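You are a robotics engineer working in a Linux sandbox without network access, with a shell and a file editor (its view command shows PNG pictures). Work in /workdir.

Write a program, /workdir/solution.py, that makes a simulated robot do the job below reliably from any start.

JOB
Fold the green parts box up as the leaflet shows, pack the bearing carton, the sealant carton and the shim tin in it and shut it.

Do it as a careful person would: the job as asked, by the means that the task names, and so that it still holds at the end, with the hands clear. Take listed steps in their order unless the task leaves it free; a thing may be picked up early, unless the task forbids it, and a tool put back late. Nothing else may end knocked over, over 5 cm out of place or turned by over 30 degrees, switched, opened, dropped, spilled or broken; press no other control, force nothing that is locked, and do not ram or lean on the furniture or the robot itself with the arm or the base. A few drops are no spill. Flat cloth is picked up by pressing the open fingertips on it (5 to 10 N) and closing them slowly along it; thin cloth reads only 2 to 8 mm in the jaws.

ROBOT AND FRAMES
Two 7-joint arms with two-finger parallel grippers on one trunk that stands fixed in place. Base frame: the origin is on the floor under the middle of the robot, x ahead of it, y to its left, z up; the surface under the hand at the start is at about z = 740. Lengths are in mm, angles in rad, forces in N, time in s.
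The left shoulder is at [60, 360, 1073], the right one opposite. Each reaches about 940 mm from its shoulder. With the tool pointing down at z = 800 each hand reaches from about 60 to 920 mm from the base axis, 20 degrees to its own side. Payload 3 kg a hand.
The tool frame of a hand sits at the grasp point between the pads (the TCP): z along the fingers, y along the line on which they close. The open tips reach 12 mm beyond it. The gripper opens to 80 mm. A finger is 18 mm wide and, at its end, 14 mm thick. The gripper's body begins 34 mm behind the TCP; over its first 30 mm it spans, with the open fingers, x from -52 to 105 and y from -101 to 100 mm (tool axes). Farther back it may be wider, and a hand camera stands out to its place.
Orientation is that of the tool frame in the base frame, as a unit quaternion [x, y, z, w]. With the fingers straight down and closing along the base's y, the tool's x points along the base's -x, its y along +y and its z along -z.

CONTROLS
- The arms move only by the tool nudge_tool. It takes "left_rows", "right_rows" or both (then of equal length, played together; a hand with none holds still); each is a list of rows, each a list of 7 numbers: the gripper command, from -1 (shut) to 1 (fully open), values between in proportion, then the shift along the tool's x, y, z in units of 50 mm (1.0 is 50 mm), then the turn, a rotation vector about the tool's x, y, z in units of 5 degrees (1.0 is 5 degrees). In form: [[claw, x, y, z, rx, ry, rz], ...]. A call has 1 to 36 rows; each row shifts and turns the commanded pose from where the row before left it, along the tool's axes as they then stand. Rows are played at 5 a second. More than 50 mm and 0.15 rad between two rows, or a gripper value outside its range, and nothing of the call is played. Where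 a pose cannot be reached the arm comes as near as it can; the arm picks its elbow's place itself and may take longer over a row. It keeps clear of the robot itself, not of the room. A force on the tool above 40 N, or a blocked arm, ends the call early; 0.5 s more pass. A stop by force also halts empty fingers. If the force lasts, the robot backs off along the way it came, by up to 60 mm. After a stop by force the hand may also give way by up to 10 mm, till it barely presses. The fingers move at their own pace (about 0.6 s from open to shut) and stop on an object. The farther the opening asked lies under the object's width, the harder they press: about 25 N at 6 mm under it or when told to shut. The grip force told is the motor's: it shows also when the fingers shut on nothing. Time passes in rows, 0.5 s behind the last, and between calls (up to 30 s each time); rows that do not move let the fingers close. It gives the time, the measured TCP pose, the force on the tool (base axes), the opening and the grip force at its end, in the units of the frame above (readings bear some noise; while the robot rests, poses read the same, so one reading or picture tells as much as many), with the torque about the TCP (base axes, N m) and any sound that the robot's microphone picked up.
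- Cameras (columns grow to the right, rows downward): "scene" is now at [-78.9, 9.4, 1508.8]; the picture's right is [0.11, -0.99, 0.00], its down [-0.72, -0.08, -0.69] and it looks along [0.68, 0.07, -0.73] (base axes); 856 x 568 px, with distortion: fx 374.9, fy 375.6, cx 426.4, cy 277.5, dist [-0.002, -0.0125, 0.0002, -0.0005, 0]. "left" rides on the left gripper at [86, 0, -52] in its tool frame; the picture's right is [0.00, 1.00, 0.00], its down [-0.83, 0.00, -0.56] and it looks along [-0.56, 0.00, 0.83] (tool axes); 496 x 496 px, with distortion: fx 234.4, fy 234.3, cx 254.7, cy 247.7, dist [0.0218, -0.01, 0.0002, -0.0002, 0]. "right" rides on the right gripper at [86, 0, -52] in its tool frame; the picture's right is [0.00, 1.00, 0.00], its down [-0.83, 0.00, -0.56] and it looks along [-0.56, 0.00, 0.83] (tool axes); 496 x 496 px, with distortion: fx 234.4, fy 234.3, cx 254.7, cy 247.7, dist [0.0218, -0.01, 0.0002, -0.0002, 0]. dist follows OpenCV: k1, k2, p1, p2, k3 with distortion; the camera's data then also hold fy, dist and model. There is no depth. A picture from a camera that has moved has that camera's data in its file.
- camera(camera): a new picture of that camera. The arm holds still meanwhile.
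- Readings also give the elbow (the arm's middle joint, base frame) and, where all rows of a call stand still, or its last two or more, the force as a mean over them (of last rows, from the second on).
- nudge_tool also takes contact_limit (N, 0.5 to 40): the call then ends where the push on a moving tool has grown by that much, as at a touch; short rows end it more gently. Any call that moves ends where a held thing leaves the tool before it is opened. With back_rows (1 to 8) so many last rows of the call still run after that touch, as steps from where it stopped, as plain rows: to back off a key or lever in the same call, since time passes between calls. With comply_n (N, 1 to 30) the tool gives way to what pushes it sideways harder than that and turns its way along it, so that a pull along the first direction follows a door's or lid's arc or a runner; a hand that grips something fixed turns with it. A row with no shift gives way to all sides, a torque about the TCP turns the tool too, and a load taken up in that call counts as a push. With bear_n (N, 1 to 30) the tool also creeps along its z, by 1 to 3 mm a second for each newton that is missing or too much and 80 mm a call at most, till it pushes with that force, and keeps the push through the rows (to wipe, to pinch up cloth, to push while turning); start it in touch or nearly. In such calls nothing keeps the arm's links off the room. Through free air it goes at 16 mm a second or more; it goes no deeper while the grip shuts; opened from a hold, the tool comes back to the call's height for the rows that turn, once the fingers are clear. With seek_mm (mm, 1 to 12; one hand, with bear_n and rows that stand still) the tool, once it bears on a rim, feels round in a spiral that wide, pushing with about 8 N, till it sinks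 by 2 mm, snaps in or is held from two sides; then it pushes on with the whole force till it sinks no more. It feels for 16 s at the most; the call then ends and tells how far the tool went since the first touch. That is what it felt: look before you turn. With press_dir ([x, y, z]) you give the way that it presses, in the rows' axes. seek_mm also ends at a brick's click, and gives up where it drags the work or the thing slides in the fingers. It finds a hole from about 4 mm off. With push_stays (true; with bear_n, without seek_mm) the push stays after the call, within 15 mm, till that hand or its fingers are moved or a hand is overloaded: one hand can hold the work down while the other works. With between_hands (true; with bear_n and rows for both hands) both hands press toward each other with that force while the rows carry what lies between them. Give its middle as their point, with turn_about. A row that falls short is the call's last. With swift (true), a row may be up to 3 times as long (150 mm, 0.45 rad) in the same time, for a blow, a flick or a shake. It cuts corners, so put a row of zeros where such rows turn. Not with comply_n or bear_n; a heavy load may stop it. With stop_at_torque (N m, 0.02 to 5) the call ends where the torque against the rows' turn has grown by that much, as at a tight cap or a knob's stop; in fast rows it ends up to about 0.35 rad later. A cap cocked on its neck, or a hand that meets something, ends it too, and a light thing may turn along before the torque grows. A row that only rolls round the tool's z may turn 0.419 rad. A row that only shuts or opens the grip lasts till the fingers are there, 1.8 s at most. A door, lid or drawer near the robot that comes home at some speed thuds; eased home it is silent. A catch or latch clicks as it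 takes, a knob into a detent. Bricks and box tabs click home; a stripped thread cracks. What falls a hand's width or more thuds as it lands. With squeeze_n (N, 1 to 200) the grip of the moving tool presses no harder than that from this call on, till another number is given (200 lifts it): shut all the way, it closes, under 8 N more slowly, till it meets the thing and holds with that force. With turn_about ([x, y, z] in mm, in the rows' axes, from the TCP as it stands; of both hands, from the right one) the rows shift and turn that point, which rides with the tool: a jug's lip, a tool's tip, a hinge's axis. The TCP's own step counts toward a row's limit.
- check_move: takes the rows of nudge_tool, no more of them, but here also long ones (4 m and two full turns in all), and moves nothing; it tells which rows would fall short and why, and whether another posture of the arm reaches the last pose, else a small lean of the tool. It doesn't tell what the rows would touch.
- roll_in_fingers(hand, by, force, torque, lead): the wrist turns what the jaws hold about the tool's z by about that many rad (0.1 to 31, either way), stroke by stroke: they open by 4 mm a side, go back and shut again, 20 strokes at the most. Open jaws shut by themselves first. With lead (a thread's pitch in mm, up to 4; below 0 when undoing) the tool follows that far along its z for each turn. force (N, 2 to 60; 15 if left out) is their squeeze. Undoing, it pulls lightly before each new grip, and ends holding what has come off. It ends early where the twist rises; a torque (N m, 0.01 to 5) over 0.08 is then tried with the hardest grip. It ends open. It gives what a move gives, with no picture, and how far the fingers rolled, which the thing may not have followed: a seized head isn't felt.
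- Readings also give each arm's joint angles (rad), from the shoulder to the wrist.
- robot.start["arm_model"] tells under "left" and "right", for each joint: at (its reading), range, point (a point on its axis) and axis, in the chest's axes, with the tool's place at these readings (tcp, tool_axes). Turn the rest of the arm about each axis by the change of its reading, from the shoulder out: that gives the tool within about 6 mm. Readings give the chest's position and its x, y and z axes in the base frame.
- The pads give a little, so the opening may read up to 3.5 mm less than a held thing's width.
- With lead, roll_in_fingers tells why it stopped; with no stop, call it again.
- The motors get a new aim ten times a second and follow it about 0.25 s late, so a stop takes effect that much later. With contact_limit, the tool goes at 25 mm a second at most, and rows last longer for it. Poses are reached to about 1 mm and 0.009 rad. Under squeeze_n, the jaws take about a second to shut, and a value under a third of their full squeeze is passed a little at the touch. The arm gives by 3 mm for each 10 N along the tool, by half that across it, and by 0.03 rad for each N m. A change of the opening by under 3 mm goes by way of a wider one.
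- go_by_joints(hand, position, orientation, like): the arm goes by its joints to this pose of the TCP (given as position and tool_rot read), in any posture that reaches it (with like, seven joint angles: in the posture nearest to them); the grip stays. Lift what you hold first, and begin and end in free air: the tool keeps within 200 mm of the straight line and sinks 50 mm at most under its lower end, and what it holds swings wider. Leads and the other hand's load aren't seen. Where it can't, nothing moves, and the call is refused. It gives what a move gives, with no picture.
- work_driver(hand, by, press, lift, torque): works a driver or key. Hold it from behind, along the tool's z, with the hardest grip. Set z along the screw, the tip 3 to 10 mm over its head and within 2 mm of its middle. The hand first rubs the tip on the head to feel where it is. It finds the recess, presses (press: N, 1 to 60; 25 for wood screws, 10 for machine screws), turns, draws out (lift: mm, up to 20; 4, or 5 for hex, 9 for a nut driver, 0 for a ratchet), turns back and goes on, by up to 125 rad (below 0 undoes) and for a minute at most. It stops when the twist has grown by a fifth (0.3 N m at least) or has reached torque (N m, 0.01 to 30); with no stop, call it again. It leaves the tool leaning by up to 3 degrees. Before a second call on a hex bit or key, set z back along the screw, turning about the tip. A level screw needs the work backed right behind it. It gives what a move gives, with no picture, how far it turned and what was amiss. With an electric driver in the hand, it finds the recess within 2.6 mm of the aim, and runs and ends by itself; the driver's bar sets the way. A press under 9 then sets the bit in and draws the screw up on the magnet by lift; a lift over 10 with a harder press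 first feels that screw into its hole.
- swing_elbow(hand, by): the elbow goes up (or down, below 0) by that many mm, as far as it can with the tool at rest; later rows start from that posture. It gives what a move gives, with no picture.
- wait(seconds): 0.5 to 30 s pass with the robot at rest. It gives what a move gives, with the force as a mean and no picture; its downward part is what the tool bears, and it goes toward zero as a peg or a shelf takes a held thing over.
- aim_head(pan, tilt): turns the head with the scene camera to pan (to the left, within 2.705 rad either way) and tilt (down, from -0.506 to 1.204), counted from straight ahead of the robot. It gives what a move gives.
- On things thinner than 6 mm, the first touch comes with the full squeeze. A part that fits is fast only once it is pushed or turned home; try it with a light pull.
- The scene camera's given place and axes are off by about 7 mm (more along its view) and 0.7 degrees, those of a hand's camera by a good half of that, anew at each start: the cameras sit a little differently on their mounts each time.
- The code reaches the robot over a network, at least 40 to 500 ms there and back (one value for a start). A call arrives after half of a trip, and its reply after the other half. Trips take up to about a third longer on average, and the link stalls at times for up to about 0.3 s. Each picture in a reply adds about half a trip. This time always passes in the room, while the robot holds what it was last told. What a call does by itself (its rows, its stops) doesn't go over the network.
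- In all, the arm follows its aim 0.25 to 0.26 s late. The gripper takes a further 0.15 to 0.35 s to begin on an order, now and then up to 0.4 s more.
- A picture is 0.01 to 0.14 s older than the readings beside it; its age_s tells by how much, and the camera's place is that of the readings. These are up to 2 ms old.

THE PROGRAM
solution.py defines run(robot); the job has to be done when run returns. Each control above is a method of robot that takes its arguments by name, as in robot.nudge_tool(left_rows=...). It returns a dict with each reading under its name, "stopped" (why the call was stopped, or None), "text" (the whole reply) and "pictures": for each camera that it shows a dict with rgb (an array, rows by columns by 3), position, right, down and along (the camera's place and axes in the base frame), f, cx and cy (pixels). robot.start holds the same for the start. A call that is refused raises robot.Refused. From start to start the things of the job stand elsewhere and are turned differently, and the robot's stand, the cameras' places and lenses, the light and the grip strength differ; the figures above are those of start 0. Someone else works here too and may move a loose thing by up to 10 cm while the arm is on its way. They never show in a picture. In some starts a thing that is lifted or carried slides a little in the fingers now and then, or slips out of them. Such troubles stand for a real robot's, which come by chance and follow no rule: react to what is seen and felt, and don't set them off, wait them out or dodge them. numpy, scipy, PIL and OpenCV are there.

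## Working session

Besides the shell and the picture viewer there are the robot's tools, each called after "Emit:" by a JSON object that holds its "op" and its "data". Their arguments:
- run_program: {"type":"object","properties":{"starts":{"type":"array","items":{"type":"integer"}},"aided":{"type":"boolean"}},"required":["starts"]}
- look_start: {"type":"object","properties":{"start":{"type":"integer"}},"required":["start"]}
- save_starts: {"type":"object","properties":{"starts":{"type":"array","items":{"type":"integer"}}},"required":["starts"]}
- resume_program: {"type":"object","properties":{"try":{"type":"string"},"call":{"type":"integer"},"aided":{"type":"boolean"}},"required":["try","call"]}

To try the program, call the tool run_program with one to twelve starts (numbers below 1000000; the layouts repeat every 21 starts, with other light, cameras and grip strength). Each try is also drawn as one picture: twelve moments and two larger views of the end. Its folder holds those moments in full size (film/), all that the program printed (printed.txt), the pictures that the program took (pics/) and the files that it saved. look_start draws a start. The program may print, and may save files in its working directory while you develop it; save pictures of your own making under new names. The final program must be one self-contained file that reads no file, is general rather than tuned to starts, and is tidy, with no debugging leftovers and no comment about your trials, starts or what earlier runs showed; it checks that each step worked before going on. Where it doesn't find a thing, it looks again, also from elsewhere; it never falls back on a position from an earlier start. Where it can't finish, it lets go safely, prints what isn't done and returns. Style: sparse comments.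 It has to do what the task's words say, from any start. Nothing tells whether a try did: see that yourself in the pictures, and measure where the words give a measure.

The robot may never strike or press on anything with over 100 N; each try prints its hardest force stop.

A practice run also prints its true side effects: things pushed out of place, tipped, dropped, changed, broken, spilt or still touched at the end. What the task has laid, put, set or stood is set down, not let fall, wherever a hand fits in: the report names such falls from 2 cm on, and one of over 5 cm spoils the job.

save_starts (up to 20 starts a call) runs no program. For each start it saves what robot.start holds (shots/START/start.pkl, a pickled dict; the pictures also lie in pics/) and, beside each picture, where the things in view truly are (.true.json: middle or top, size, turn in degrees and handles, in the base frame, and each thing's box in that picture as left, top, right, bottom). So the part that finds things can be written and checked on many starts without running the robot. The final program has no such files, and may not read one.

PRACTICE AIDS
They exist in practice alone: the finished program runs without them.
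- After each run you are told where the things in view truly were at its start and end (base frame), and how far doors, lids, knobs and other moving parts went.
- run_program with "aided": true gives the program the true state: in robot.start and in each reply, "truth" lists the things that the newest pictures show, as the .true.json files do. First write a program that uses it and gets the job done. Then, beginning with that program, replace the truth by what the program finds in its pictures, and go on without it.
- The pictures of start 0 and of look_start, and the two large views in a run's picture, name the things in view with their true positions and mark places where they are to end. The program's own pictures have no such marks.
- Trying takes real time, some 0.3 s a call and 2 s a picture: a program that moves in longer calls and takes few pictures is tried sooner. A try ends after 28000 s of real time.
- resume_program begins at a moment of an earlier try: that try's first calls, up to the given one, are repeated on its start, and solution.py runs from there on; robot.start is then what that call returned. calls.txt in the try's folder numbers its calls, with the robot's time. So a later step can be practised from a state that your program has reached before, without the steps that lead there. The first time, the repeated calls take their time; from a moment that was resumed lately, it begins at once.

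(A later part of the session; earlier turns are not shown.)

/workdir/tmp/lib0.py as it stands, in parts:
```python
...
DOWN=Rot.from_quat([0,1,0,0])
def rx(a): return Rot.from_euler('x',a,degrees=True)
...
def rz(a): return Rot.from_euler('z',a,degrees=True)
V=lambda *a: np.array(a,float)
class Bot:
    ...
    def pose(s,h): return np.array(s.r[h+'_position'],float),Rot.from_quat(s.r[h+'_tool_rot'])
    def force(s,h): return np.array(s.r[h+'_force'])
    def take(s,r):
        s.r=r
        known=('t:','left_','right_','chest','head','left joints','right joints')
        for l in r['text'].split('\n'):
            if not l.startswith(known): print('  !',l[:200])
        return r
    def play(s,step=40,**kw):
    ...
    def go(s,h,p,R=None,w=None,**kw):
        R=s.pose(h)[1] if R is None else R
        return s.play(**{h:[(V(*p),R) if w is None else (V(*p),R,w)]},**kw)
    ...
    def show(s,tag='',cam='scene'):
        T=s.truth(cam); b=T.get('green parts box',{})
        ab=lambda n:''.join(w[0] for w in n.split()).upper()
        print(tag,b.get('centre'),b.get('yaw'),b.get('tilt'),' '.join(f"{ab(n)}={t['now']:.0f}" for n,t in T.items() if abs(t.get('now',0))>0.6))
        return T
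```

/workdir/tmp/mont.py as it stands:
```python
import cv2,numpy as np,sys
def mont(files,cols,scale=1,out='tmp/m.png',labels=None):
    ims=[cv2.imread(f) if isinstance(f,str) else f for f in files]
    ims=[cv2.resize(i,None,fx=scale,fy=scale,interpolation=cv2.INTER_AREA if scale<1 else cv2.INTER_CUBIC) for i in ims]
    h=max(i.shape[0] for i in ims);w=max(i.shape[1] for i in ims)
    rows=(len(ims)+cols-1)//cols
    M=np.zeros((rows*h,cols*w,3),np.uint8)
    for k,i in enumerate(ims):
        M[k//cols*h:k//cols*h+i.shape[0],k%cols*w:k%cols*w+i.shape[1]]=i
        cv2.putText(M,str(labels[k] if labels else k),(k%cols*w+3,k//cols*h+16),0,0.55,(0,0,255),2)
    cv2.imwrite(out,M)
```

Emit:
{"op": "run_program", "data": {"starts": [10], "aided": true}}

```text
start 10: the program ran to its end; ended at 45 s after 27 calls; force stops 0; side effects: none; picture: runs/003_start10/film.png
truly, at the start (base frame, mm): green parts box middle [645.0, 199.0, 741.0], turned -2.0 degrees; bearing carton middle [709.0, -209.0, 749.0], turned -118.0 degrees; green parts box inside top [645.0, 200.0, 743.0], turned -2.0 degrees; sealant carton middle [870.0, -15.0, 750.0], turned 166.0 degrees; shim tin middle [820.0, -253.0, 749.0], turned -165.0 degrees; green parts box left side middle [527.0, 203.0, 741.0], turned to -0.0 degrees (shut 90.0, open 0.0); green parts box left back ear middle [532.0, 325.0, 741.0], turned to 0.0 degrees (shut 90.0, open 0.0); green parts box left front ear middle [523.0, 81.0, 741.0], turned to -0.0 degrees (shut 90.0, open 0.0); green parts box back wall middle [650.0, 322.0, 741.0], turned to -0.0 degrees (shut 90.0, open 0.0); green parts box front wall middle [641.0, 76.0, 741.0], turned to -0.0 degrees (shut 90.0, open 0.0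); green parts box left lid wing middle [546.0, 447.0, 741.0], turned to 0.0 degrees (shut 90.0, open 0.0); green parts box wall top middle [640.0, 46.0, 741.0], turned to -0.0 degrees (shut 90.0, open 0.0); green parts box inner wall middle [639.0, 16.0, 741.0], turned to -0.0 degrees (shut 90.0, open 0.0); green parts box lid middle [654.0, 440.0, 741.0], turned to 0.0 degrees (shut 90.0, open 0.0); green parts box right side middle [763.0, 195.0, 741.0], turned to 0.0 degrees (shut 90.0, open 0.0); green parts box right back ear middle [768.0, 317.0, 741.0], turned to 0.0 degrees (shut 90.0, open 0.0)
truly, at the end (base frame, mm): green parts box middle [645.0, 199.0, 741.0], turned -2.0 degrees; bearing carton middle [709.0, -209.0, 749.0], turned -118.0 degrees; green parts box inside top [645.0, 200.0, 743.0], turned -2.0 degrees; sealant carton middle [870.0, -15.0, 750.0], turned 166.0 degrees; shim tin middle [820.0, -253.0, 749.0], turned -165.0 degrees; green parts box left front ear middle [523.0, 81.0, 741.0], turned to -0.0 degrees (shut 90.0, open 0.0); green parts box front wall middle [641.0, 76.0, 741.0], turned to -0.0 degrees (shut 90.0, open 0.0); green parts box wall top middle [640.0, 46.0, 741.0], turned to -0.0 degrees (shut 90.0, open 0.0); green parts box left side middle [527.0, 203.0, 741.0], turned to -0.0 degrees (shut 90.0, open 0.0); green parts box inner wall middle [639.0, 16.0, 741.0], turned to -0.0 degrees (shut 90.0, open 0.0); green parts box right front ear middle [759.0, 72.0, 741.0], turned to -0.0 degrees (shut 90.0, open 0.0); green parts box left back ear middle [532.0, 325.0, 741.0], turned to 0.0 degrees (shut 90.0, open 0.0); green parts box right side middle [763.0, 195.0, 741.0], turned to 0.0 degrees (shut 90.0, open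 0.0); green parts box back wall middle [650.0, 322.0, 741.0], turned to -0.0 degrees (shut 90.0, open 0.0); green parts box right back ear middle [768.0, 317.0, 741.0], turned to 0.0 degrees (shut 90.0, open 0.0); green parts box left lid wing middle [546.0, 447.0, 741.0], turned to 0.0 degrees (shut 90.0, open 0.0)
truly, parts that move: green parts box left side turns from 90 (shut) to 0 (open) degrees: -0 at the start, -0 to -0 on the way, -0 at the end; green parts box left back ear turns from 90 (shut) to 0 (open) degrees: 0 at the start, 0 to 0 on the way, 0 at the end; green parts box left front ear turns from 90 (shut) to 0 (open) degrees: -0 at the start, -0 to -0 on the way, -0 at the end; green parts box back wall turns from 90 (shut) to 0 (open) degrees: -0 at the start, -0 to -0 on the way, -0 at the end; green parts box front wall turns from 90 (shut) to 0 (open) degrees: -0 at the start, -0 to -0 on the way, -0 at the end; green parts box left lid wing turns from 90 (shut) to 0 (open) degrees: 0 at the start, 0 to 0 on the way, 0 at the end; green parts box wall top turns from 90 (shut) to 0 (open) degrees: -0 at the start, -0 to -0 on the way, -0 at the end; green parts box inner wall turns from 90 (shut) to 0 (open) degrees: -0 at the start, -0 to -0 on the way, -0 at the end
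[ 522.  -110.2 1012.3]
[520.3  29.9 949.6]
[520.1 -22.5 949.9]
[520.4 -18.6 950.5]
[519.5  60.3 950.7]
  ! left hand out of reach, approached as far as the arm can: row 3 (row 3: joint 2, 7 at its end (1 is at the shoulder); short by 21.0 mm and 0.122 rad)
  ! left hand out of reach, approached as far as the arm can: row 1 (row 1: joint 2, 7 at its end (1 is at the shoulder); short by 32.0 mm and 0.017 rad)
[541.8  88.6 916.2] [-0.5 -0.7  0.8]
[541.5  89.  915.5] [-0.3  0.2  0.1]
[541.4  88.9 914.5] [0.5 0.2 0.5]
[542.6  89.  914.6] [ 0.2 -0.4 -0.1]
[542.6  89.  914.6] [-0.4  0.2  0.4]
[542.6  89.  914.7] [0.1 0.1 0.5]
[542.6  89.  914.7] [ 0.7 -0.3 -0.1]
[542.6  89.  914.6] [-1.2 -0.5 -0.9]
  ! left hand out of reach, approached as far as the arm can: row 1 (row 1: joint 7 at its end (1 is at the shoulder); short by 19.0 mm and 0.14 rad)
  ! left hand out of reach, approached as far as the arm can: row 1 (row 1: joint 2, 7 at its end (1 is at the shoulder); short by 30.0 mm and 0.017 rad)
[544.2  92.6 907. ] [ 0.3 -0.2 -0.4]
  ! left hand out of reach, approached as far as the arm can: row 1 (row 1: joint 2, 7 at its end (1 is at the shoulder); short by 15.0 mm and 0.14 rad)
[{'name': 'green parts box', 'centre': [645.0, 199.0, 741.0], 'size': [183.0, 193.0, 3.0], 'yaw': -2.0, 'tilt': 0, 'foot_top_z': [740.0, 743.0]}, {'name': 'bearing carton', 'centre': [709.0, -209.0, 749.0], 'size': [52.0, 52.0, 19.0], 'yaw': -118.0, 'tilt': 0, 'foot_top_z': [740.0, 759.0]}]
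```

```bash
cd /workdir; cat > tmp/a.py <<'E'
import sys,glob; sys.path.insert(0,'tmp')
from mont import *
f=sorted(glob.glob('runs/003_start10/pics/*right.png'))[1:]
mont(f,3,1.3)
E
python3 tmp/a.py; ls runs/003_start10/film; python3 -c "
import cv2;print(cv2.imread('/workdir/runs/003_start10/film.png').shape)"
```

```text
00_0s.png
01_5s.png
02_11s.png
03_11s.png
04_17s.png
05_22s.png
06_28s.png
07_34s.png
08_41s.png
09_41s.png
10_45s.png
11_45s.png
(1000, 1280, 3)
```

View /workdir/tmp/m.png

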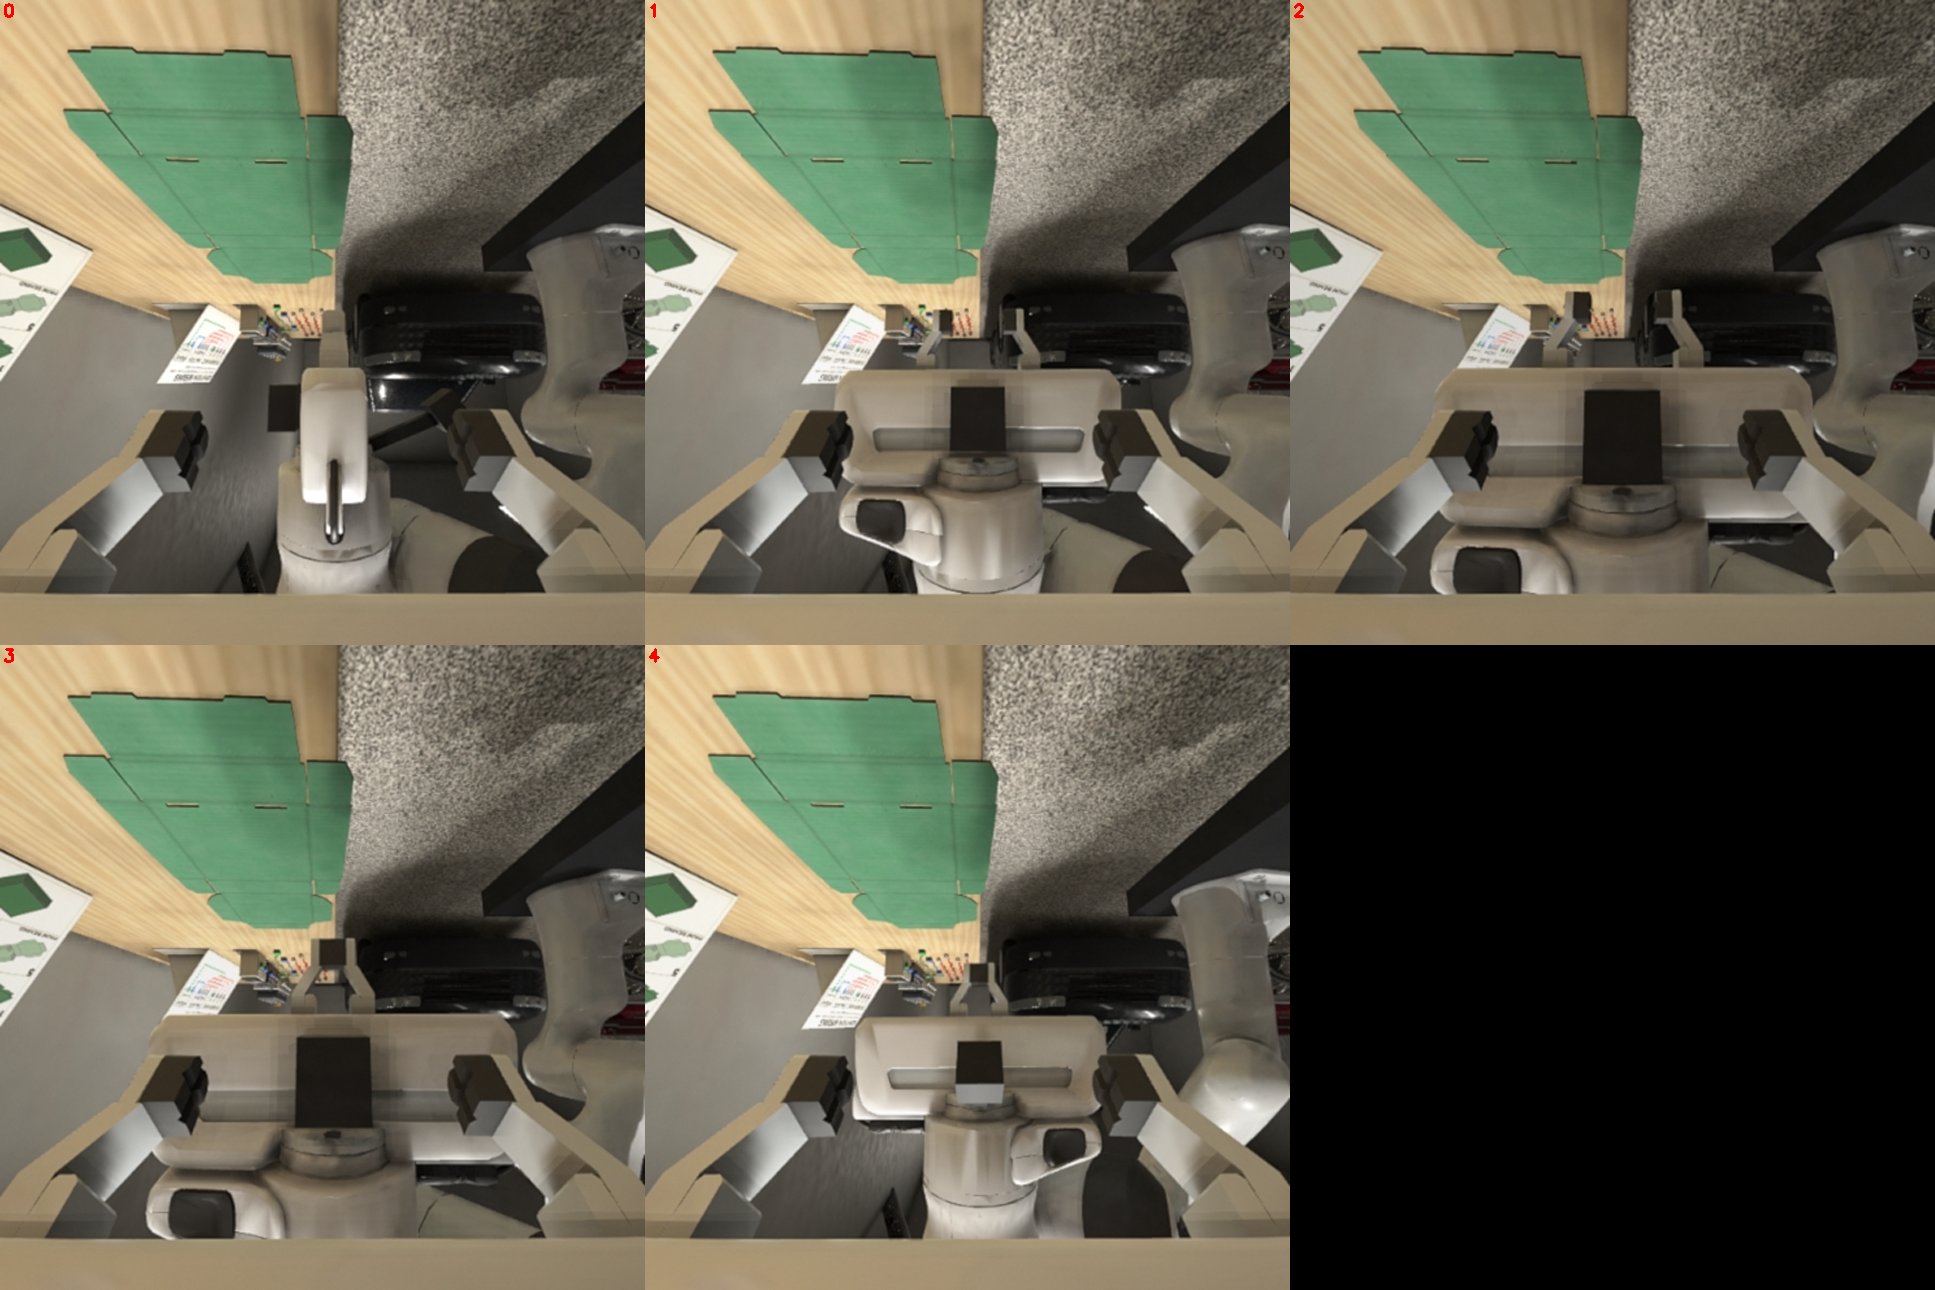

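View /workdir/runs/003_start10/film.png

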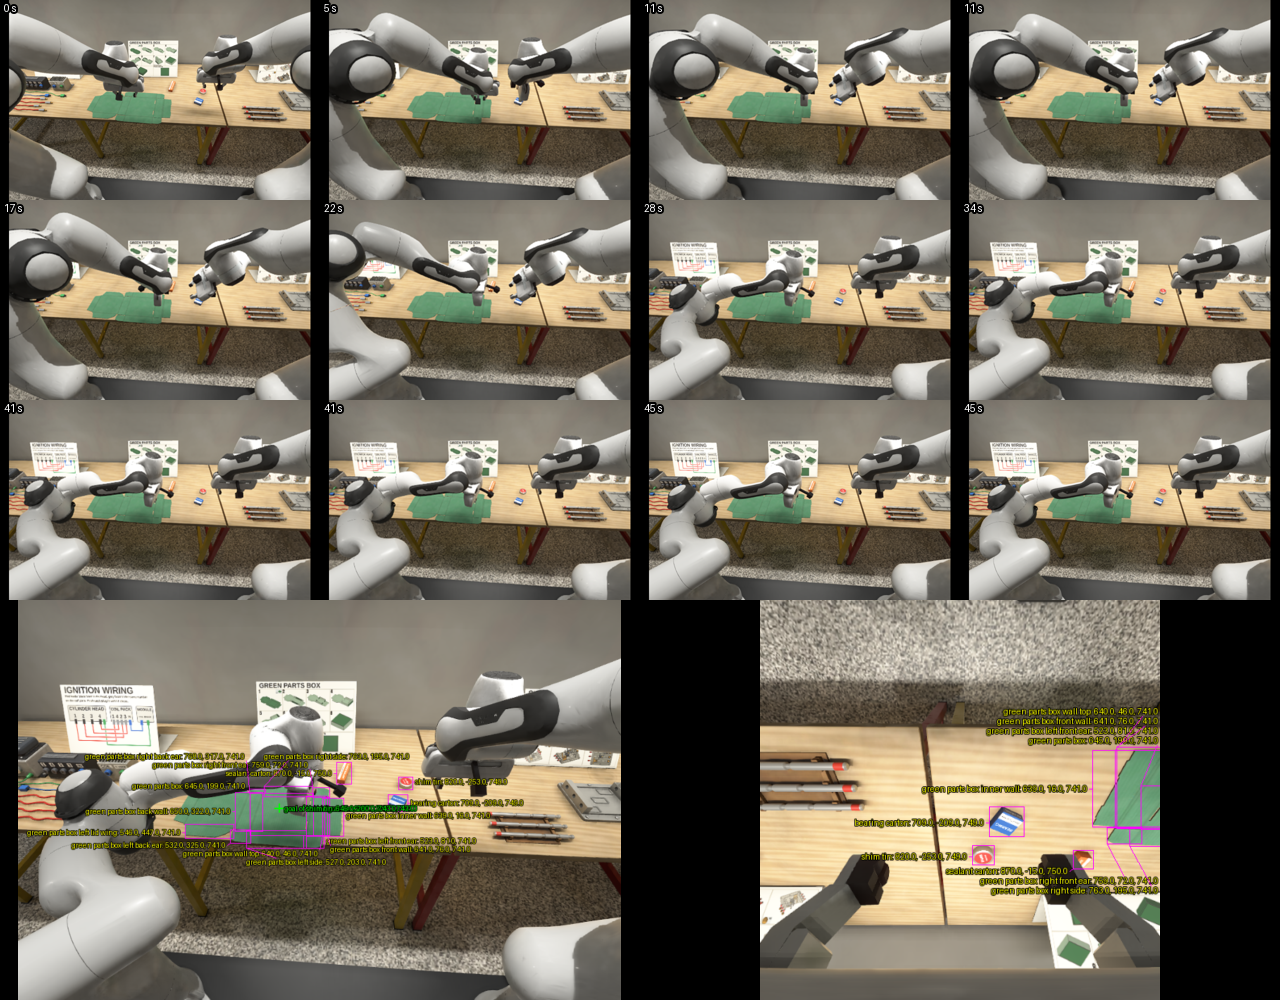

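```bash
cd /workdir; cat >> tmp/lib0.py <<'E'
class Box:
    def __init__(s,c,yaw): s.c=V(c[0],c[1],740); s.yaw=yaw; s.R=rz(yaw)
    def p(s,u,v,w): return s.c+s.R.apply([u,v,w])
    def inv(s,p): return s.R.inv().apply(p-s.c)
    def f(s,f): return s.R.inv().apply(f)
def boxof(T):
    b=T['green parts box']; return Box(b['centre'],b['yaw'])
E
cat > tmp/e.py <<'E'
def run(robot):
    b=Bot(robot); B=boxof(b.show())
    rep=lambda t,h='left': print(t,B.inv(b.pose(h)[0]),B.f(b.force(h)),b.r['stopped'])
    RL=B.R*DOWN; RR=B.R*rx(20)*rz(90)*DOWN
    b.play(left=[(B.p(170,50,120),RL,0)],right=[(B.p(-30,-75,100),RR,0)])
    b.go('right',B.p(-30,-75,25),RR)
    b.go('right',B.p(-30,-75,5),contact_limit=3); rep('touch','right')
    b.take(robot.nudge_tool(right_rows=[[-1,0,0,0,0,0,0]]*4,bear_n=12,push_stays=True)); rep('hold','right')
    b.go('left',B.p(162,50,20),RL)
    b.go('left',B.p(162,50,5),RL,contact_limit=2); rep('table')
    for k in range(3):
        b.take(robot.nudge_tool(left_rows=[[-1,0,0,0,0,0,0]]*3)); rep('zero')
    z=B.inv(b.pose('left')[0])[2]+0.7
    b.go('left',B.p(162,50,z),RL); rep('up')
    b.go('left',B.p(145,50,z),RL,contact_limit=2,step=2); rep('edge')
    u0=B.inv(b.pose('left')[0])[0]
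    L=53
    for th in (5,10,20,30,45,60):
        t=np.radians(th)
        b.go('left',B.p(u0-0.7-L*(1-np.cos(t)),50,z+L*np.sin(t)-th/10),RL,step=3); rep(th); b.show('   ','left')
    p=B.inv(b.pose('left')[0])
    b.go('left',B.p(p[0]+30,50,p[2]),RL); b.show('rel','left'); rep('hold','right')
E
cat tmp/lib0.py tmp/e.py > solution.py
```

```text
(no output)
```

Emit:
{"op": "run_program", "data": {"starts": [10], "aided": true}}

```text
start 10: the program ran to its end; ended at 33 s after 26 calls; force stops 0; side effects: spares is still touched; picture: runs/004_start10/film.png
truly, at the start (base frame, mm): green parts box middle [645.0, 199.0, 741.0], turned -2.0 degrees; bearing carton middle [709.0, -209.0, 749.0], turned -118.0 degrees; green parts box inside top [645.0, 200.0, 743.0], turned -2.0 degrees; sealant carton middle [870.0, -15.0, 750.0], turned 166.0 degrees; shim tin middle [820.0, -253.0, 749.0], turned -165.0 degrees; green parts box left side middle [527.0, 203.0, 741.0], turned to -0.0 degrees (shut 90.0, open 0.0); green parts box left back ear middle [532.0, 325.0, 741.0], turned to 0.0 degrees (shut 90.0, open 0.0); green parts box left front ear middle [523.0, 81.0, 741.0], turned to -0.0 degrees (shut 90.0, open 0.0); green parts box back wall middle [650.0, 322.0, 741.0], turned to -0.0 degrees (shut 90.0, open 0.0); green parts box front wall middle [641.0, 76.0, 741.0], turned to -0.0 degrees (shut 90.0, open 0.0); green parts box left lid wing middle [546.0, 447.0, 741.0], turned to 0.0 degrees (shut 90.0, open 0.0); green parts box wall top middle [640.0, 46.0, 741.0], turned to -0.0 degrees (shut 90.0, open 0.0); green parts box inner wall middle [639.0, 16.0, 741.0], turned to -0.0 degrees (shut 90.0, open 0.0);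 green parts box lid middle [654.0, 440.0, 741.0], turned to 0.0 degrees (shut 90.0, open 0.0); green parts box right side middle [763.0, 195.0, 741.0], turned to 0.0 degrees (shut 90.0, open 0.0); green parts box right back ear middle [768.0, 317.0, 741.0], turned to 0.0 degrees (shut 90.0, open 0.0)
truly, at the end (base frame, mm): green parts box middle [646.0, 202.0, 741.0], turned -1.0 degrees; bearing carton middle [709.0, -209.0, 749.0], turned -118.0 degrees; green parts box inside top [646.0, 203.0, 743.0], turned -1.0 degrees; sealant carton middle [870.0, -15.0, 750.0], turned 166.0 degrees; green parts box front wall middle [643.0, 79.0, 741.0], turned to 0.0 degrees (shut 90.0, open 0.0); green parts box right side middle [764.0, 199.0, 742.0], turned to 0.1 degrees (shut 90.0, open 0.0); green parts box wall top middle [642.0, 49.0, 742.0], turned to -0.0 degrees (shut 90.0, open 0.0); green parts box right back ear middle [767.0, 321.0, 742.0], turned to 0.0 degrees (shut 90.0, open 0.0); green parts box left front ear middle [525.0, 82.0, 742.0], turned to 0.0 degrees (shut 90.0, open 0.0); green parts box inner wall middle [641.0, 19.0, 742.0], turned to -0.0 degrees (shut 90.0, open 0.0); green parts box left side middle [528.0, 205.0, 742.0], turned to 0.0 degrees (shut 90.0, open 0.0); green parts box back wall middle [649.0, 325.0, 741.0], turned to 0.0 degrees (shut 90.0, open 0.0); green parts box right lid wing middle [760.0, 444.0, 742.0], turned to 0.0 degrees (shut 90.0, open 0.0); green parts box left back ear middle [531.0, 327.0, 742.0], turned to 0.0 degrees (shut 90.0, open 0.0); green parts box lid middle [652.0, 443.0, 742.0], turned to -0.0 degrees (shut 90.0, open 0.0); leaflet middle [1095.0, 154.0, 873.0], turned -87.0 degrees
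truly, parts that move: green parts box left side turns from 90 (shut) to 0 (open) degrees: -0 at the start, -0 to -0 on the way, 0 at the end; green parts box left back ear turns from 90 (shut) to 0 (open) degrees: 0 at the start, 0 to 0 on the way, 0 at the end; green parts box left front ear turns from 90 (shut) to 0 (open) degrees: -0 at the start, -0 to -0 on the way, 0 at the end; green parts box back wall turns from 90 (shut) to 0 (open) degrees: -0 at the start, -0 to -0 on the way, 0 at the end; green parts box front wall turns from 90 (shut) to 0 (open) degrees: -0 at the start, -0 to -0 on the way, 0 at the end; green parts box left lid wing turns from 90 (shut) to 0 (open) degrees: 0 at the start, 0 to 0 on the way, 0 at the end; green parts box wall top turns from 90 (shut) to 0 (open) degrees: -0 at the start, -0 to -0 on the way, -0 at the end; green parts box inner wall turns from 90 (shut) to 0 (open) degrees: -0 at the start, -0 to -0 on the way, -0 at the end
 [645.0, 199.0, 741.0] -2.0 0 
  ! stopped in row 1 (right hand): the force on the tool changed by as much as was asked; the commanded pose now lies on the row's line, as far along as the tool got
touch [-28.8 -74.9  17.6] [ 1.6  0.2 -0.2] stopped in row 1 (right hand): the force on the tool changed by as much as was asked; the commanded pose now lies on the row's line, as far along as the tool got
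hold [-28.4 -73.   17.4] [-1.6 -4.1 11.9] None
  ! stopped in row 1 (left hand): the force on the tool changed by as much as was asked; the commanded pose now lies on the row's line, as far along as the tool got
table [162.   49.1  12.7] [0.3 0.6 0.6] stopped in row 1 (left hand): the force on the tool changed by as much as was asked; the commanded pose now lies on the row's line, as far along as the tool got
zero [162.   49.2  12.7] [ 0.1  0.1 -0.3] None
zero [162.   49.2  12.6] [0.3 0.5 0.5] None
zero [162.   49.3  12.7] [-0.2 -0.4 -0.6] None
up [162.5  50.8  13.9] [ 1.   0.8 -0.4] None
  ! stopped in row 6 (left hand): the force on the tool changed by as much as was asked; the commanded pose now lies on the row's line, as far along as the tool got
edge [154.7  50.5  13.6] [0.3 0.1 0.3] stopped in row 6 (left hand): the force on the tool changed by as much as was asked; the commanded pose now lies on the row's line, as far along as the tool got
5 [153.8  49.8  17.8] [ 0.  -0.4  0.5] None
    [646.0, 202.0, 741.0] -1.0 0 
10 [152.9  51.2  21.2] [-0.4 -0.7 -0.2] None
    [646.0, 202.0, 741.0] -1.0 0 
20 [150.6  48.7  29.7] [-0.4 -0.  -0.9] None
    [646.0, 202.0, 741.0] -1.0 0 
30 [147.2  50.4  37.1] [-0.3  0.2 -0.5] None
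    [646.0, 202.0, 741.0] -1.0 0 
45 [138.4  49.3  46.6] [ 0.2 -0.8  0.8] None
    [646.0, 202.0, 741.0] -1.0 0 
60 [127.5  51.2  52.8] [ 0.9  0.1 -0.7] None
    [646.0, 202.0, 741.0] -1.0 0 
rel [646.0, 202.0, 741.0] -1.0 0 
hold [-28.5 -72.1  17.5] [-2.5 -1.2 12.3] None
```

```bash
cd /workdir; sed -i "s/if not l.startswith(known): print('  !',l\[:200\])/if not l.startswith(known) and 'as much as was asked' not in l: print('  !',l[:200])/" tmp/lib0.py; cat > tmp/e.py <<'E'
def run(robot):
    b=Bot(robot); B=boxof(b.show())
    rep=lambda t,h='left': print(t,B.inv(b.pose(h)[0]),B.f(b.force(h)),'S' if b.r['stopped'] else '')
    RL=B.R*DOWN; RR=B.R*rx(20)*rz(90)*DOWN
    def rel(ds,**kw):
        b.take(robot.nudge_tool(left_rows=[[-1,*[float(x) for x in RL.inv().apply(B.R.apply(d))/50],0,0,0] for d in ds],**kw))
    b.play(left=[(B.p(170,50,120),RL,0)],right=[(B.p(-30,-75,100),RR,0)])
    rep('a')
    for d in [(1,0,0)]*3+[(-1,0,0)]*3+[(0,1,0)]*2+[(0,-1,0)]*2+[(0,0,-30),(0,0,30)]:
        rel([d]); rep(d)
    b.go('right',B.p(-30,-75,25),RR)
    b.go('right',B.p(-30,-75,5),contact_limit=3); rep('touch','right')
    b.take(robot.nudge_tool(right_rows=[[-1,0,0,0,0,0,0]]*4,bear_n=15,push_stays=True,press_dir=[float(x) for x in RR.inv().apply([0,0,-1])])); rep('hold','right')
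    b.go('left',B.p(162,50,20),RL)
    b.go('left',B.p(162,50,5),RL,contact_limit=2); rep('table')
    rel([(-2,0,0)]*8,contact_limit=4); rep('edge')
    rel([(0,0,0)]*5,bear_n=5,press_dir=[1,0,0]); rep('bear')
    L=53; t0=0
    for th in (5,10,20,30,45,60):
        ts=np.radians(np.linspace(t0,th,6)); t0=th
        P=np.c_[L*np.cos(ts),0*ts,L*np.sin(ts)]
        rel(np.diff(P,axis=0),bear_n=5,press_dir=[float(np.cos(ts[3])),0,float(np.sin(ts[3]))]); rep(th); b.show('   ','left')
    rel([(30,0,0)]); b.show('rel','left'); rep('hold','right')
E
cat tmp/lib0.py tmp/e.py > solution.py
```

```text
(no output)
```

Emit:
{"op": "run_program", "data": {"starts": [10], "aided": true}}

```text
start 10: the program ran to its end; ended at 46 s after 35 calls; force stops 0; side effects: spares is still touched; picture: runs/005_start10/film.png
truly, at the start (base frame, mm): green parts box middle [645.0, 199.0, 741.0], turned -2.0 degrees; bearing carton middle [709.0, -209.0, 749.0], turned -118.0 degrees; green parts box inside top [645.0, 200.0, 743.0], turned -2.0 degrees; sealant carton middle [870.0, -15.0, 750.0], turned 166.0 degrees; shim tin middle [820.0, -253.0, 749.0], turned -165.0 degrees; green parts box left side middle [527.0, 203.0, 741.0], turned to -0.0 degrees (shut 90.0, open 0.0); green parts box left back ear middle [532.0, 325.0, 741.0], turned to 0.0 degrees (shut 90.0, open 0.0); green parts box left front ear middle [523.0, 81.0, 741.0], turned to -0.0 degrees (shut 90.0, open 0.0); green parts box back wall middle [650.0, 322.0, 741.0], turned to -0.0 degrees (shut 90.0, open 0.0); green parts box front wall middle [641.0, 76.0, 741.0], turned to -0.0 degrees (shut 90.0, open 0.0); green parts box left lid wing middle [546.0, 447.0, 741.0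], turned to 0.0 degrees (shut 90.0, open 0.0); green parts box wall top middle [640.0, 46.0, 741.0], turned to -0.0 degrees (shut 90.0, open 0.0); green parts box inner wall middle [639.0, 16.0, 741.0], turned to -0.0 degrees (shut 90.0, open 0.0); green parts box lid middle [654.0, 440.0, 741.0], turned to 0.0 degrees (shut 90.0, open 0.0); green parts box right side middle [763.0, 195.0, 741.0], turned to 0.0 degrees (shut 90.0, open 0.0); green parts box right back ear middle [768.0, 317.0, 741.0], turned to 0.0 degrees (shut 90.0, open 0.0)
truly, at the end (base frame, mm): green parts box middle [645.0, 201.0, 741.0], turned -1.0 degrees; bearing carton middle [709.0, -209.0, 749.0], turned -118.0 degrees; green parts box inside top [645.0, 202.0, 743.0], turned -1.0 degrees; sealant carton middle [870.0, -15.0, 750.0], turned 166.0 degrees; green parts box right side middle [763.0, 198.0, 742.0], turned to 0.4 degrees (shut 90.0, open 0.0); green parts box front wall middle [643.0, 77.0, 741.0], turned to 0.0 degrees (shut 90.0, open 0.0); green parts box right back ear middle [766.0, 321.0, 742.0], turned to 0.0 degrees (shut 90.0, open 0.0); green parts box wall top middle [642.0, 48.0, 742.0], turned to -0.0 degrees (shut 90.0, open 0.0); green parts box left front ear middle [525.0, 81.0, 742.0], turned to 0.0 degrees (shut 90.0, open 0.0); green parts box inner wall middle [642.0, 18.0, 742.0], turned to -0.0 degrees (shut 90.0, open 0.0); green parts box left side middle [527.0, 203.0, 741.0], turned to 0.0 degrees (shut 90.0, open 0.0); green parts box back wall middle [648.0, 324.0, 742.0], turned to 0.0 degrees (shut 90.0, open 0.0); green parts box right front ear middle [761.0, 76.0, 742.0], turned to 0.0 degrees (shut 90.0, open 0.0); green parts box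 right lid wing middle [758.0, 443.0, 742.0], turned to 0.0 degrees (shut 90.0, open 0.0); green parts box left back ear middle [530.0, 326.0, 742.0], turned to 0.0 degrees (shut 90.0, open 0.0); green parts box lid middle [650.0, 442.0, 742.0], turned to -0.0 degrees (shut 90.0, open 0.0)
truly, parts that move: green parts box left side turns from 90 (shut) to 0 (open) degrees: -0 at the start, -0 to -0 on the way, 0 at the end; green parts box left back ear turns from 90 (shut) to 0 (open) degrees: 0 at the start, 0 to 0 on the way, 0 at the end; green parts box left front ear turns from 90 (shut) to 0 (open) degrees: -0 at the start, -0 to -0 on the way, 0 at the end; green parts box back wall turns from 90 (shut) to 0 (open) degrees: -0 at the start, -0 to -0 on the way, 0 at the end; green parts box front wall turns from 90 (shut) to 0 (open) degrees: -0 at the start, -0 to -0 on the way, 0 at the end; green parts box left lid wing turns from 90 (shut) to 0 (open) degrees: 0 at the start, 0 to 0 on the way, 0 at the end; green parts box wall top turns from 90 (shut) to 0 (open) degrees: -0 at the start, -0 to -0 on the way, -0 at the end; green parts box inner wall turns from 90 (shut) to 0 (open) degrees: -0 at the start, -0 to -0 on the way, -0 at the end
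 [645.0, 199.0, 741.0] -2.0 0 
a [170.7  51.3 120.7] [ 0.7  0.3 -0.6] 
(1, 0, 0) [170.3  51.1 120.2] [-0.6  0.5 -0.3] 
(1, 0, 0) [172.3  51.  120.7] [0.4 1.4 0. ] 
(1, 0, 0) [173.   49.  120.5] [-0.   0.4  0. ] 
(-1, 0, 0) [172.   50.2 120.8] [ 1.2 -0.5  1. ] 
(-1, 0, 0) [170.6  50.3 119.9] [ 0.8  0.2 -0.2] 
(-1, 0, 0) [170.   50.1 120.2] [-0.5  0.3  0.6] 
(0, 1, 0) [170.7  51.4 120.2] [-0.5  0.1  0.1] 
(0, 1, 0) [170.3  52.6 121.2] [0.8 0.3 0.7] 
(0, -1, 0) [170.6  51.6 120. ] [ 0.  -0.2 -0.4] 
(0, -1, 0) [170.2  50.2 121.2] [-0.7  0.6 -0.3] 
(0, 0, -30) [170.2  50.1  90.2] [0.2 0.1 0.4] 
(0, 0, 30) [171.3  49.5 121.5] [-0.1 -0.4 -0.5] 
touch [-29.6 -74.6  17.5] [-0.6 -0.9  1.4] S
hold [-28.6 -73.8  17.4] [-3.1 -1.  13.6] 
table [162.5  49.7  12.6] [-0.   0.3  0.2] S
edge [154.1  50.   14.2] [0.4 0.9 0. ] S
bear [153.5  51.   13.8] [ 4.3  0.3 -0.6] 
5 [152.9  50.8  17.6] [ 4.2  1.5 -0.5] 
    [646.0, 200.0, 741.0] -1.0 0 RS=4
10 [150.5  49.5  22.7] [ 0.1 -0.9  0.4] 
    [645.0, 201.0, 741.0] -1.0 0 
20 [138.8  49.8  29. ] [-0.1 -0.4  0.1] 
    [645.0, 201.0, 741.0] -1.0 0 
30 [125.5  49.7  32.4] [-0.   0.4 -0.4] 
    [645.0, 201.0, 741.0] -1.0 0 
45 [108.8  49.3  36.6] [ 0.3 -0.9  0.9] 
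    [645.0, 201.0, 741.0] -1.0 0 
60 [91.5 50.3 36.9] [ 0.6  0.6 -0.7] 
    [645.0, 201.0, 741.0] -1.0 0 
rel [645.0, 201.0, 741.0] -1.0 0 
hold [-28.6 -73.1  17.4] [-4.1 -1.6 15.5]
```

```bash
cd /workdir; cat > tmp/lib0.py <<'E'
import numpy as np, cv2, re
from scipy.spatial.transform import Rotation as Rot
np.set_printoptions(precision=1,suppress=True,linewidth=200)
DOWN=Rot.from_quat([0,1,0,0])
def rx(a): return Rot.from_euler('x',a,degrees=True)
def ry(a): return Rot.from_euler('y',a,degrees=True)
def rz(a): return Rot.from_euler('z',a,degrees=True)
V=lambda *a: np.array(a,float)
HANDS=('left','right')
class Bot:
    def __init__(s,robot):
        s.robot=robot; s.r=robot.start
        s.w={h:float(np.clip(s.r[h+'_grip_width'],0,80)) for h in HANDS}
        s.cmd={h:s.pose(h) for h in HANDS}
    def pose(s,h): return np.array(s.r[h+'_position'],float),Rot.from_quat(s.r[h+'_tool_rot'])
    def force(s,h): return np.array(s.r[h+'_force'])
    def take(s,r):
        s.r=r
        known=('t:','left_','right_','chest','head','left joints','right joints')
        for l in r['text'].split('\n'):
            if not l.startswith(known) and 'as much as was asked' not in l: print('  !',l[:200])
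        return r
    def play(s,step=40,**kw):
        paths={h:kw.pop(h) for h in HANDS if h in kw}
        cur={h:s.cmd[h] for h in paths}; rows={h:[] for h in paths}; way={h:[cur[h]] for h in paths}
        for k in range(len(next(iter(paths.values())))):
            n=1
            for h in paths:
                p,R=paths[h][k][:2]
                n=max(n,int(np.ceil(np.linalg.norm(p-cur[h][0])/step-1e-6)),int(np.ceil((cur[h][1].inv()*R).magnitude()/0.14)))
            for h in paths:
                p,R=paths[h][k][:2]; p0,R0=cur[h]
                if len(paths[h][k])>2: s.w[h]=paths[h][k][2]
                rv=(R0.inv()*R).as_rotvec()
                for i in range(n):
                    Ri=R0*Rot.from_rotvec(rv*i/n)
                    rows[h].append([float(x) for x in (s.w[h]/40-1,*(Ri.inv().apply((p-p0)/n)/50),*(rv/n/np.radians(5)))])
                    way[h].append((p0+(p-p0)*(i+1)/n,R0*Rot.from_rotvec(rv*(i+1)/n)))
                cur[h]=(p,R)
        N=len(next(iter(rows.values())))
        if 'press' in kw:
            kw['press_dir']=[float(x) for x in s.cmd[next(iter(paths))][1].inv().apply(kw.pop('press'))]
        for i in range(0,N,36):
            r=s.take(s.robot.nudge_tool(**{h+'_rows':rows[h][i:i+36] for h in rows},**kw))
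            odd=r['stopped'] or 'out of reach' in r['text']
            for h in paths:
                s.cmd[h]=way[h][min(i+36,N)]
                if odd: s.cmd[h]=s.pose(h)
                elif 'bear_n' in kw or 'comply_n' in kw: s.cmd[h]=(s.pose(h)[0],s.cmd[h][1])
            if odd: break
        return r
    def go(s,h,p,R=None,w=None,**kw):
        R=s.cmd[h][1] if R is None else R
        return s.play(**{h:[(V(*p),R) if w is None else (V(*p),R,w)]},**kw)
    def by(s,h,*ds,**kw):
        p,R=s.cmd[h]
        return s.play(**{h:[(p+d,R) for d in np.cumsum(np.array(ds,float),0)]},**kw)
    def still(s,h,n=3,w=None,**kw):
        if w is not None: s.w[h]=w
        return s.play(**{h:[s.cmd[h]]*n},**kw)
    def truth(s,cam='scene'):
        t=s.robot.camera(camera=cam).get('truth',[])
        return {x['name'].replace('green parts box ',''):x for x in t}
    def show(s,tag='',cam='scene'):
        T={}
        for c in cam.split(): T.update(s.truth(c))
        b=T.get('green parts box',{})
        ab=lambda n:''.join(w[0] for w in n.split()).upper()
        print(tag,b.get('centre'),b.get('yaw'),b.get('tilt'),' '.join(f"{ab(n)}={t['now']:.0f}" for n,t in T.items() if abs(t.get('now',0))>0.6))
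        return T
class Box:
    def __init__(s,c,yaw): s.c=V(c[0],c[1],740); s.yaw=yaw; s.R=rz(yaw)
    def p(s,u,v,w): return s.c+s.R.apply([u,v,w])
    def d(s,u,v,w): return s.R.apply([u,v,w])
    def inv(s,p): return s.R.inv().apply(p-s.c)
    def f(s,f): return s.R.inv().apply(f)
def boxof(T):
    b=T['green parts box']; return Box(b['centre'],b['yaw'])
E
cat > tmp/e.py <<'E'
def run(robot):
    b=Bot(robot); B=boxof(b.show())
    def rep(t,h='left'): print(t,B.inv(b.pose(h)[0]),np.round(B.f(b.force(h)),2).tolist(),'S' if b.r['stopped'] else '')
    RL=B.R*DOWN
    b.play(left=[(B.p(0,70,60),RL,80)],right=[(B.p(0,-300,200),DOWN,0)])
    b.go('left',B.p(0,70,20)); b.go('left',B.p(0,70,5),contact_limit=3); rep('t')
    b.by('left',*[(-5,0,0)]*5,bear_n=6); rep('drag')
    b.by('left',(0,0,60)); B=boxof(b.show('dragged','left'))
    RL=B.R*ry(-45)*DOWN; RR=B.R*rx(15)*rz(90)*DOWN
    off=V(14.85,0,-2.1)
    b.play(left=[(B.p(-180,50,60),RL,0)],right=[(B.p(20,-70,100),RR,0)])
    b.go('right',B.p(20,-70,22)); b.go('right',B.p(20,-70,5),contact_limit=3)
    b.still('right',4,bear_n=15,push_stays=True,press=[0,0,-1]); rep('hold','right')
    b.go('left',B.p(-180,50,-5)); b.go('left',B.p(*(V(-135,50,-6)-off)))
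    b.take(robot.wait(seconds=3)); rep('zero')
    def arc(t0,t1,r=42):
        ts=np.radians(np.linspace(t0,t1,int(abs(t1-t0)/8)+2))[1:]
        b.play(left=[(B.p(*(V(-91.5-r*np.cos(t)-1.5*np.sin(t),50,1.5+r*np.sin(t)-1.5*np.cos(t))-off)),RL) for t in ts])
    t0=-5
    for th,back in ((10,-5),(30,-5),(60,10),(90,30),(120,50)):
        arc(t0,th); b.take(robot.wait(seconds=3)); rep(th); b.show('   in','left')
        arc(th,back); b.show('   out','left'); t0=back
    b.take(robot.wait(seconds=30)); b.show('30s','left')
    b.take(robot.wait(seconds=30)); b.show('60s','left scene')
E
cat tmp/lib0.py tmp/e.py > solution.py
```

```text
(no output)
```

Emit:
{"op": "run_program", "data": {"starts": [10], "aided": true}}

```text
start 10: the program ran to its end; ended at 137 s after 44 calls; force stops 0; side effects: spares is still touched; picture: runs/006_start10/film.png
truly, at the start (base frame, mm): green parts box middle [645.0, 199.0, 741.0], turned -2.0 degrees; bearing carton middle [709.0, -209.0, 749.0], turned -118.0 degrees; green parts box inside top [645.0, 200.0, 743.0], turned -2.0 degrees; sealant carton middle [870.0, -15.0, 750.0], turned 166.0 degrees; shim tin middle [820.0, -253.0, 749.0], turned -165.0 degrees; green parts box left side middle [527.0, 203.0, 741.0], turned to -0.0 degrees (shut 90.0, open 0.0); green parts box left back ear middle [532.0, 325.0, 741.0], turned to 0.0 degrees (shut 90.0, open 0.0); green parts box left front ear middle [523.0, 81.0, 741.0], turned to -0.0 degrees (shut 90.0, open 0.0); green parts box back wall middle [650.0, 322.0, 741.0], turned to -0.0 degrees (shut 90.0, open 0.0); green parts box front wall middle [641.0, 76.0, 741.0], turned to -0.0 degrees (shut 90.0, open 0.0); green parts box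 left lid wing middle [546.0, 447.0, 741.0], turned to 0.0 degrees (shut 90.0, open 0.0); green parts box wall top middle [640.0, 46.0, 741.0], turned to -0.0 degrees (shut 90.0, open 0.0); green parts box inner wall middle [639.0, 16.0, 741.0], turned to -0.0 degrees (shut 90.0, open 0.0); green parts box lid middle [654.0, 440.0, 741.0], turned to 0.0 degrees (shut 90.0, open 0.0); green parts box right side middle [763.0, 195.0, 741.0], turned to 0.0 degrees (shut 90.0, open 0.0); green parts box right back ear middle [768.0, 317.0, 741.0], turned to 0.0 degrees (shut 90.0, open 0.0)
truly, at the end (base frame, mm): green parts box middle [642.0, 200.0, 741.0], turned -5.0 degrees; bearing carton middle [709.0, -209.0, 749.0], turned -118.0 degrees; green parts box inside top [642.0, 202.0, 743.0], turned -5.0 degrees; sealant carton middle [870.0, -15.0, 750.0], turned 166.0 degrees; green parts box left side middle [537.0, 209.0, 764.0], turned to 58.4 degrees (shut 90.0, open 0.0); green parts box front wall middle [631.0, 77.0, 742.0], turned to 0.8 degrees (shut 90.0, open 0.0); green parts box wall top middle [628.0, 48.0, 742.0], turned to -0.0 degrees (shut 90.0, open 0.0); green parts box left back ear middle [547.0, 332.0, 764.0], turned to 0.0 degrees (shut 90.0, open 0.0); green parts box right front ear middle [749.0, 68.0, 742.0], turned to 1.2 degrees (shut 90.0, open 0.0); green parts box right side middle [759.0, 190.0, 742.0], turned to 0.0 degrees (shut 90.0, open 0.0); green parts box inner wall middle [626.0, 18.0, 743.0], turned to -0.0 degrees (shut 90.0, open 0.0); green parts box left front ear middle [527.0, 87.0, 764.0], turned to 1.2 degrees (shut 90.0, open 0.0); green parts box back wall middle [652.0, 323.0, 741.0], turned to 0.0 degrees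 (shut 90.0, open 0.0); green parts box left lid wing middle [555.0, 454.0, 742.0], turned to 0.0 degrees (shut 90.0, open 0.0); green parts box right back ear middle [770.0, 312.0, 742.0], turned to 0.0 degrees (shut 90.0, open 0.0); green parts box lid middle [663.0, 441.0, 742.0], turned to -0.0 degrees (shut 90.0, open 0.0)
truly, parts that move: green parts box left side turns from 90 (shut) to 0 (open) degrees: -0 at the start, -0 to 103.7 on the way, 58.4 at the end; green parts box left back ear turns from 90 (shut) to 0 (open) degrees: 0 at the start, 0 to 0.1 on the way, 0 at the end; green parts box left front ear turns from 90 (shut) to 0 (open) degrees: -0 at the start, -0 to 2 on the way, 1.2 at the end; green parts box back wall turns from 90 (shut) to 0 (open) degrees: -0 at the start, -2.5 to -0 on the way, 0 at the end; green parts box front wall turns from 90 (shut) to 0 (open) degrees: -0 at the start, -0 to 3.3 on the way, 0.8 at the end; green parts box left lid wing turns from 90 (shut) to 0 (open) degrees: 0 at the start, 0 to 0 on the way, 0 at the end; green parts box wall top turns from 90 (shut) to 0 (open) degrees: -0 at the start, -0 to -0 on the way, -0 at the end; green parts box inner wall turns from 90 (shut) to 0 (open) degrees: -0 at the start, -0 to -0 on the way, -0 at the end
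 [645.0, 199.0, 741.0] -2.0 0 
t [-2.4 70.2 15.5] [-0.93, 0.77, -0.2] S
drag [-25.9  69.8  15.2] [2.58, 0.69, 6.1] 
dragged [635.0, 199.0, 741.0] -2.0 0 
hold [ 23.4 -66.6  16.9] [-3.25, -1.61, 15.1] 
zero [-152.6   51.2   -6.3] [0.11, -0.2, 0.1] 
10 [-150.2   51.9    6.6] [-2.24, 1.22, -2.3] 
   in [636.0, 199.0, 743.0] -2.0 1 LS=10 FW=1 BW=-1
   out [637.0, 199.0, 741.0] -2.0 0 LS=1 FW=1
30 [-145.6   51.5   20. ] [-3.2, 2.89, -4.6] 
   in [639.0, 199.0, 746.0] -3.0 3 LS=19 FW=3 RFE=3 LFE=2 BW=-2
   out [638.0, 199.0, 741.0] -3.0 0 LS=7 FW=1 RFE=1 LFE=1
60 [-131.5   51.4   36.7] [-3.7, 2.77, -2.0] 
   in [640.0, 200.0, 742.0] -4.0 0 LS=47 FW=1 RFE=1 LFE=1
   out [640.0, 200.0, 741.0] -4.0 0 LS=24 FW=1 RFE=1 LFE=1
90 [-111.4   51.3   42.4] [-4.46, 1.75, 0.6] 
   in [642.0, 200.0, 741.0] -5.0 0 LS=72 FW=1 RFE=1 LFE=1
   out [642.0, 200.0, 741.0] -5.0 0 LS=39 FW=1 RFE=1 LFE=1
120 [-89.6  50.3  40.2] [-3.02, 0.49, 3.7] 
   in [642.0, 200.0, 741.0] -5.0 0 LS=104 FW=1 RFE=1 LFE=1
   out [642.0, 200.0, 741.0] -5.0 0 LS=58 FW=1 RFE=1 LFE=1
30s [642.0, 200.0, 741.0] -5.0 0 LS=58 FW=1 RFE=1 LFE=1
60s [642.0, 200.0, 741.0] -5.0 0 LS=58 FW=1 RFE=1 LFE=1
```

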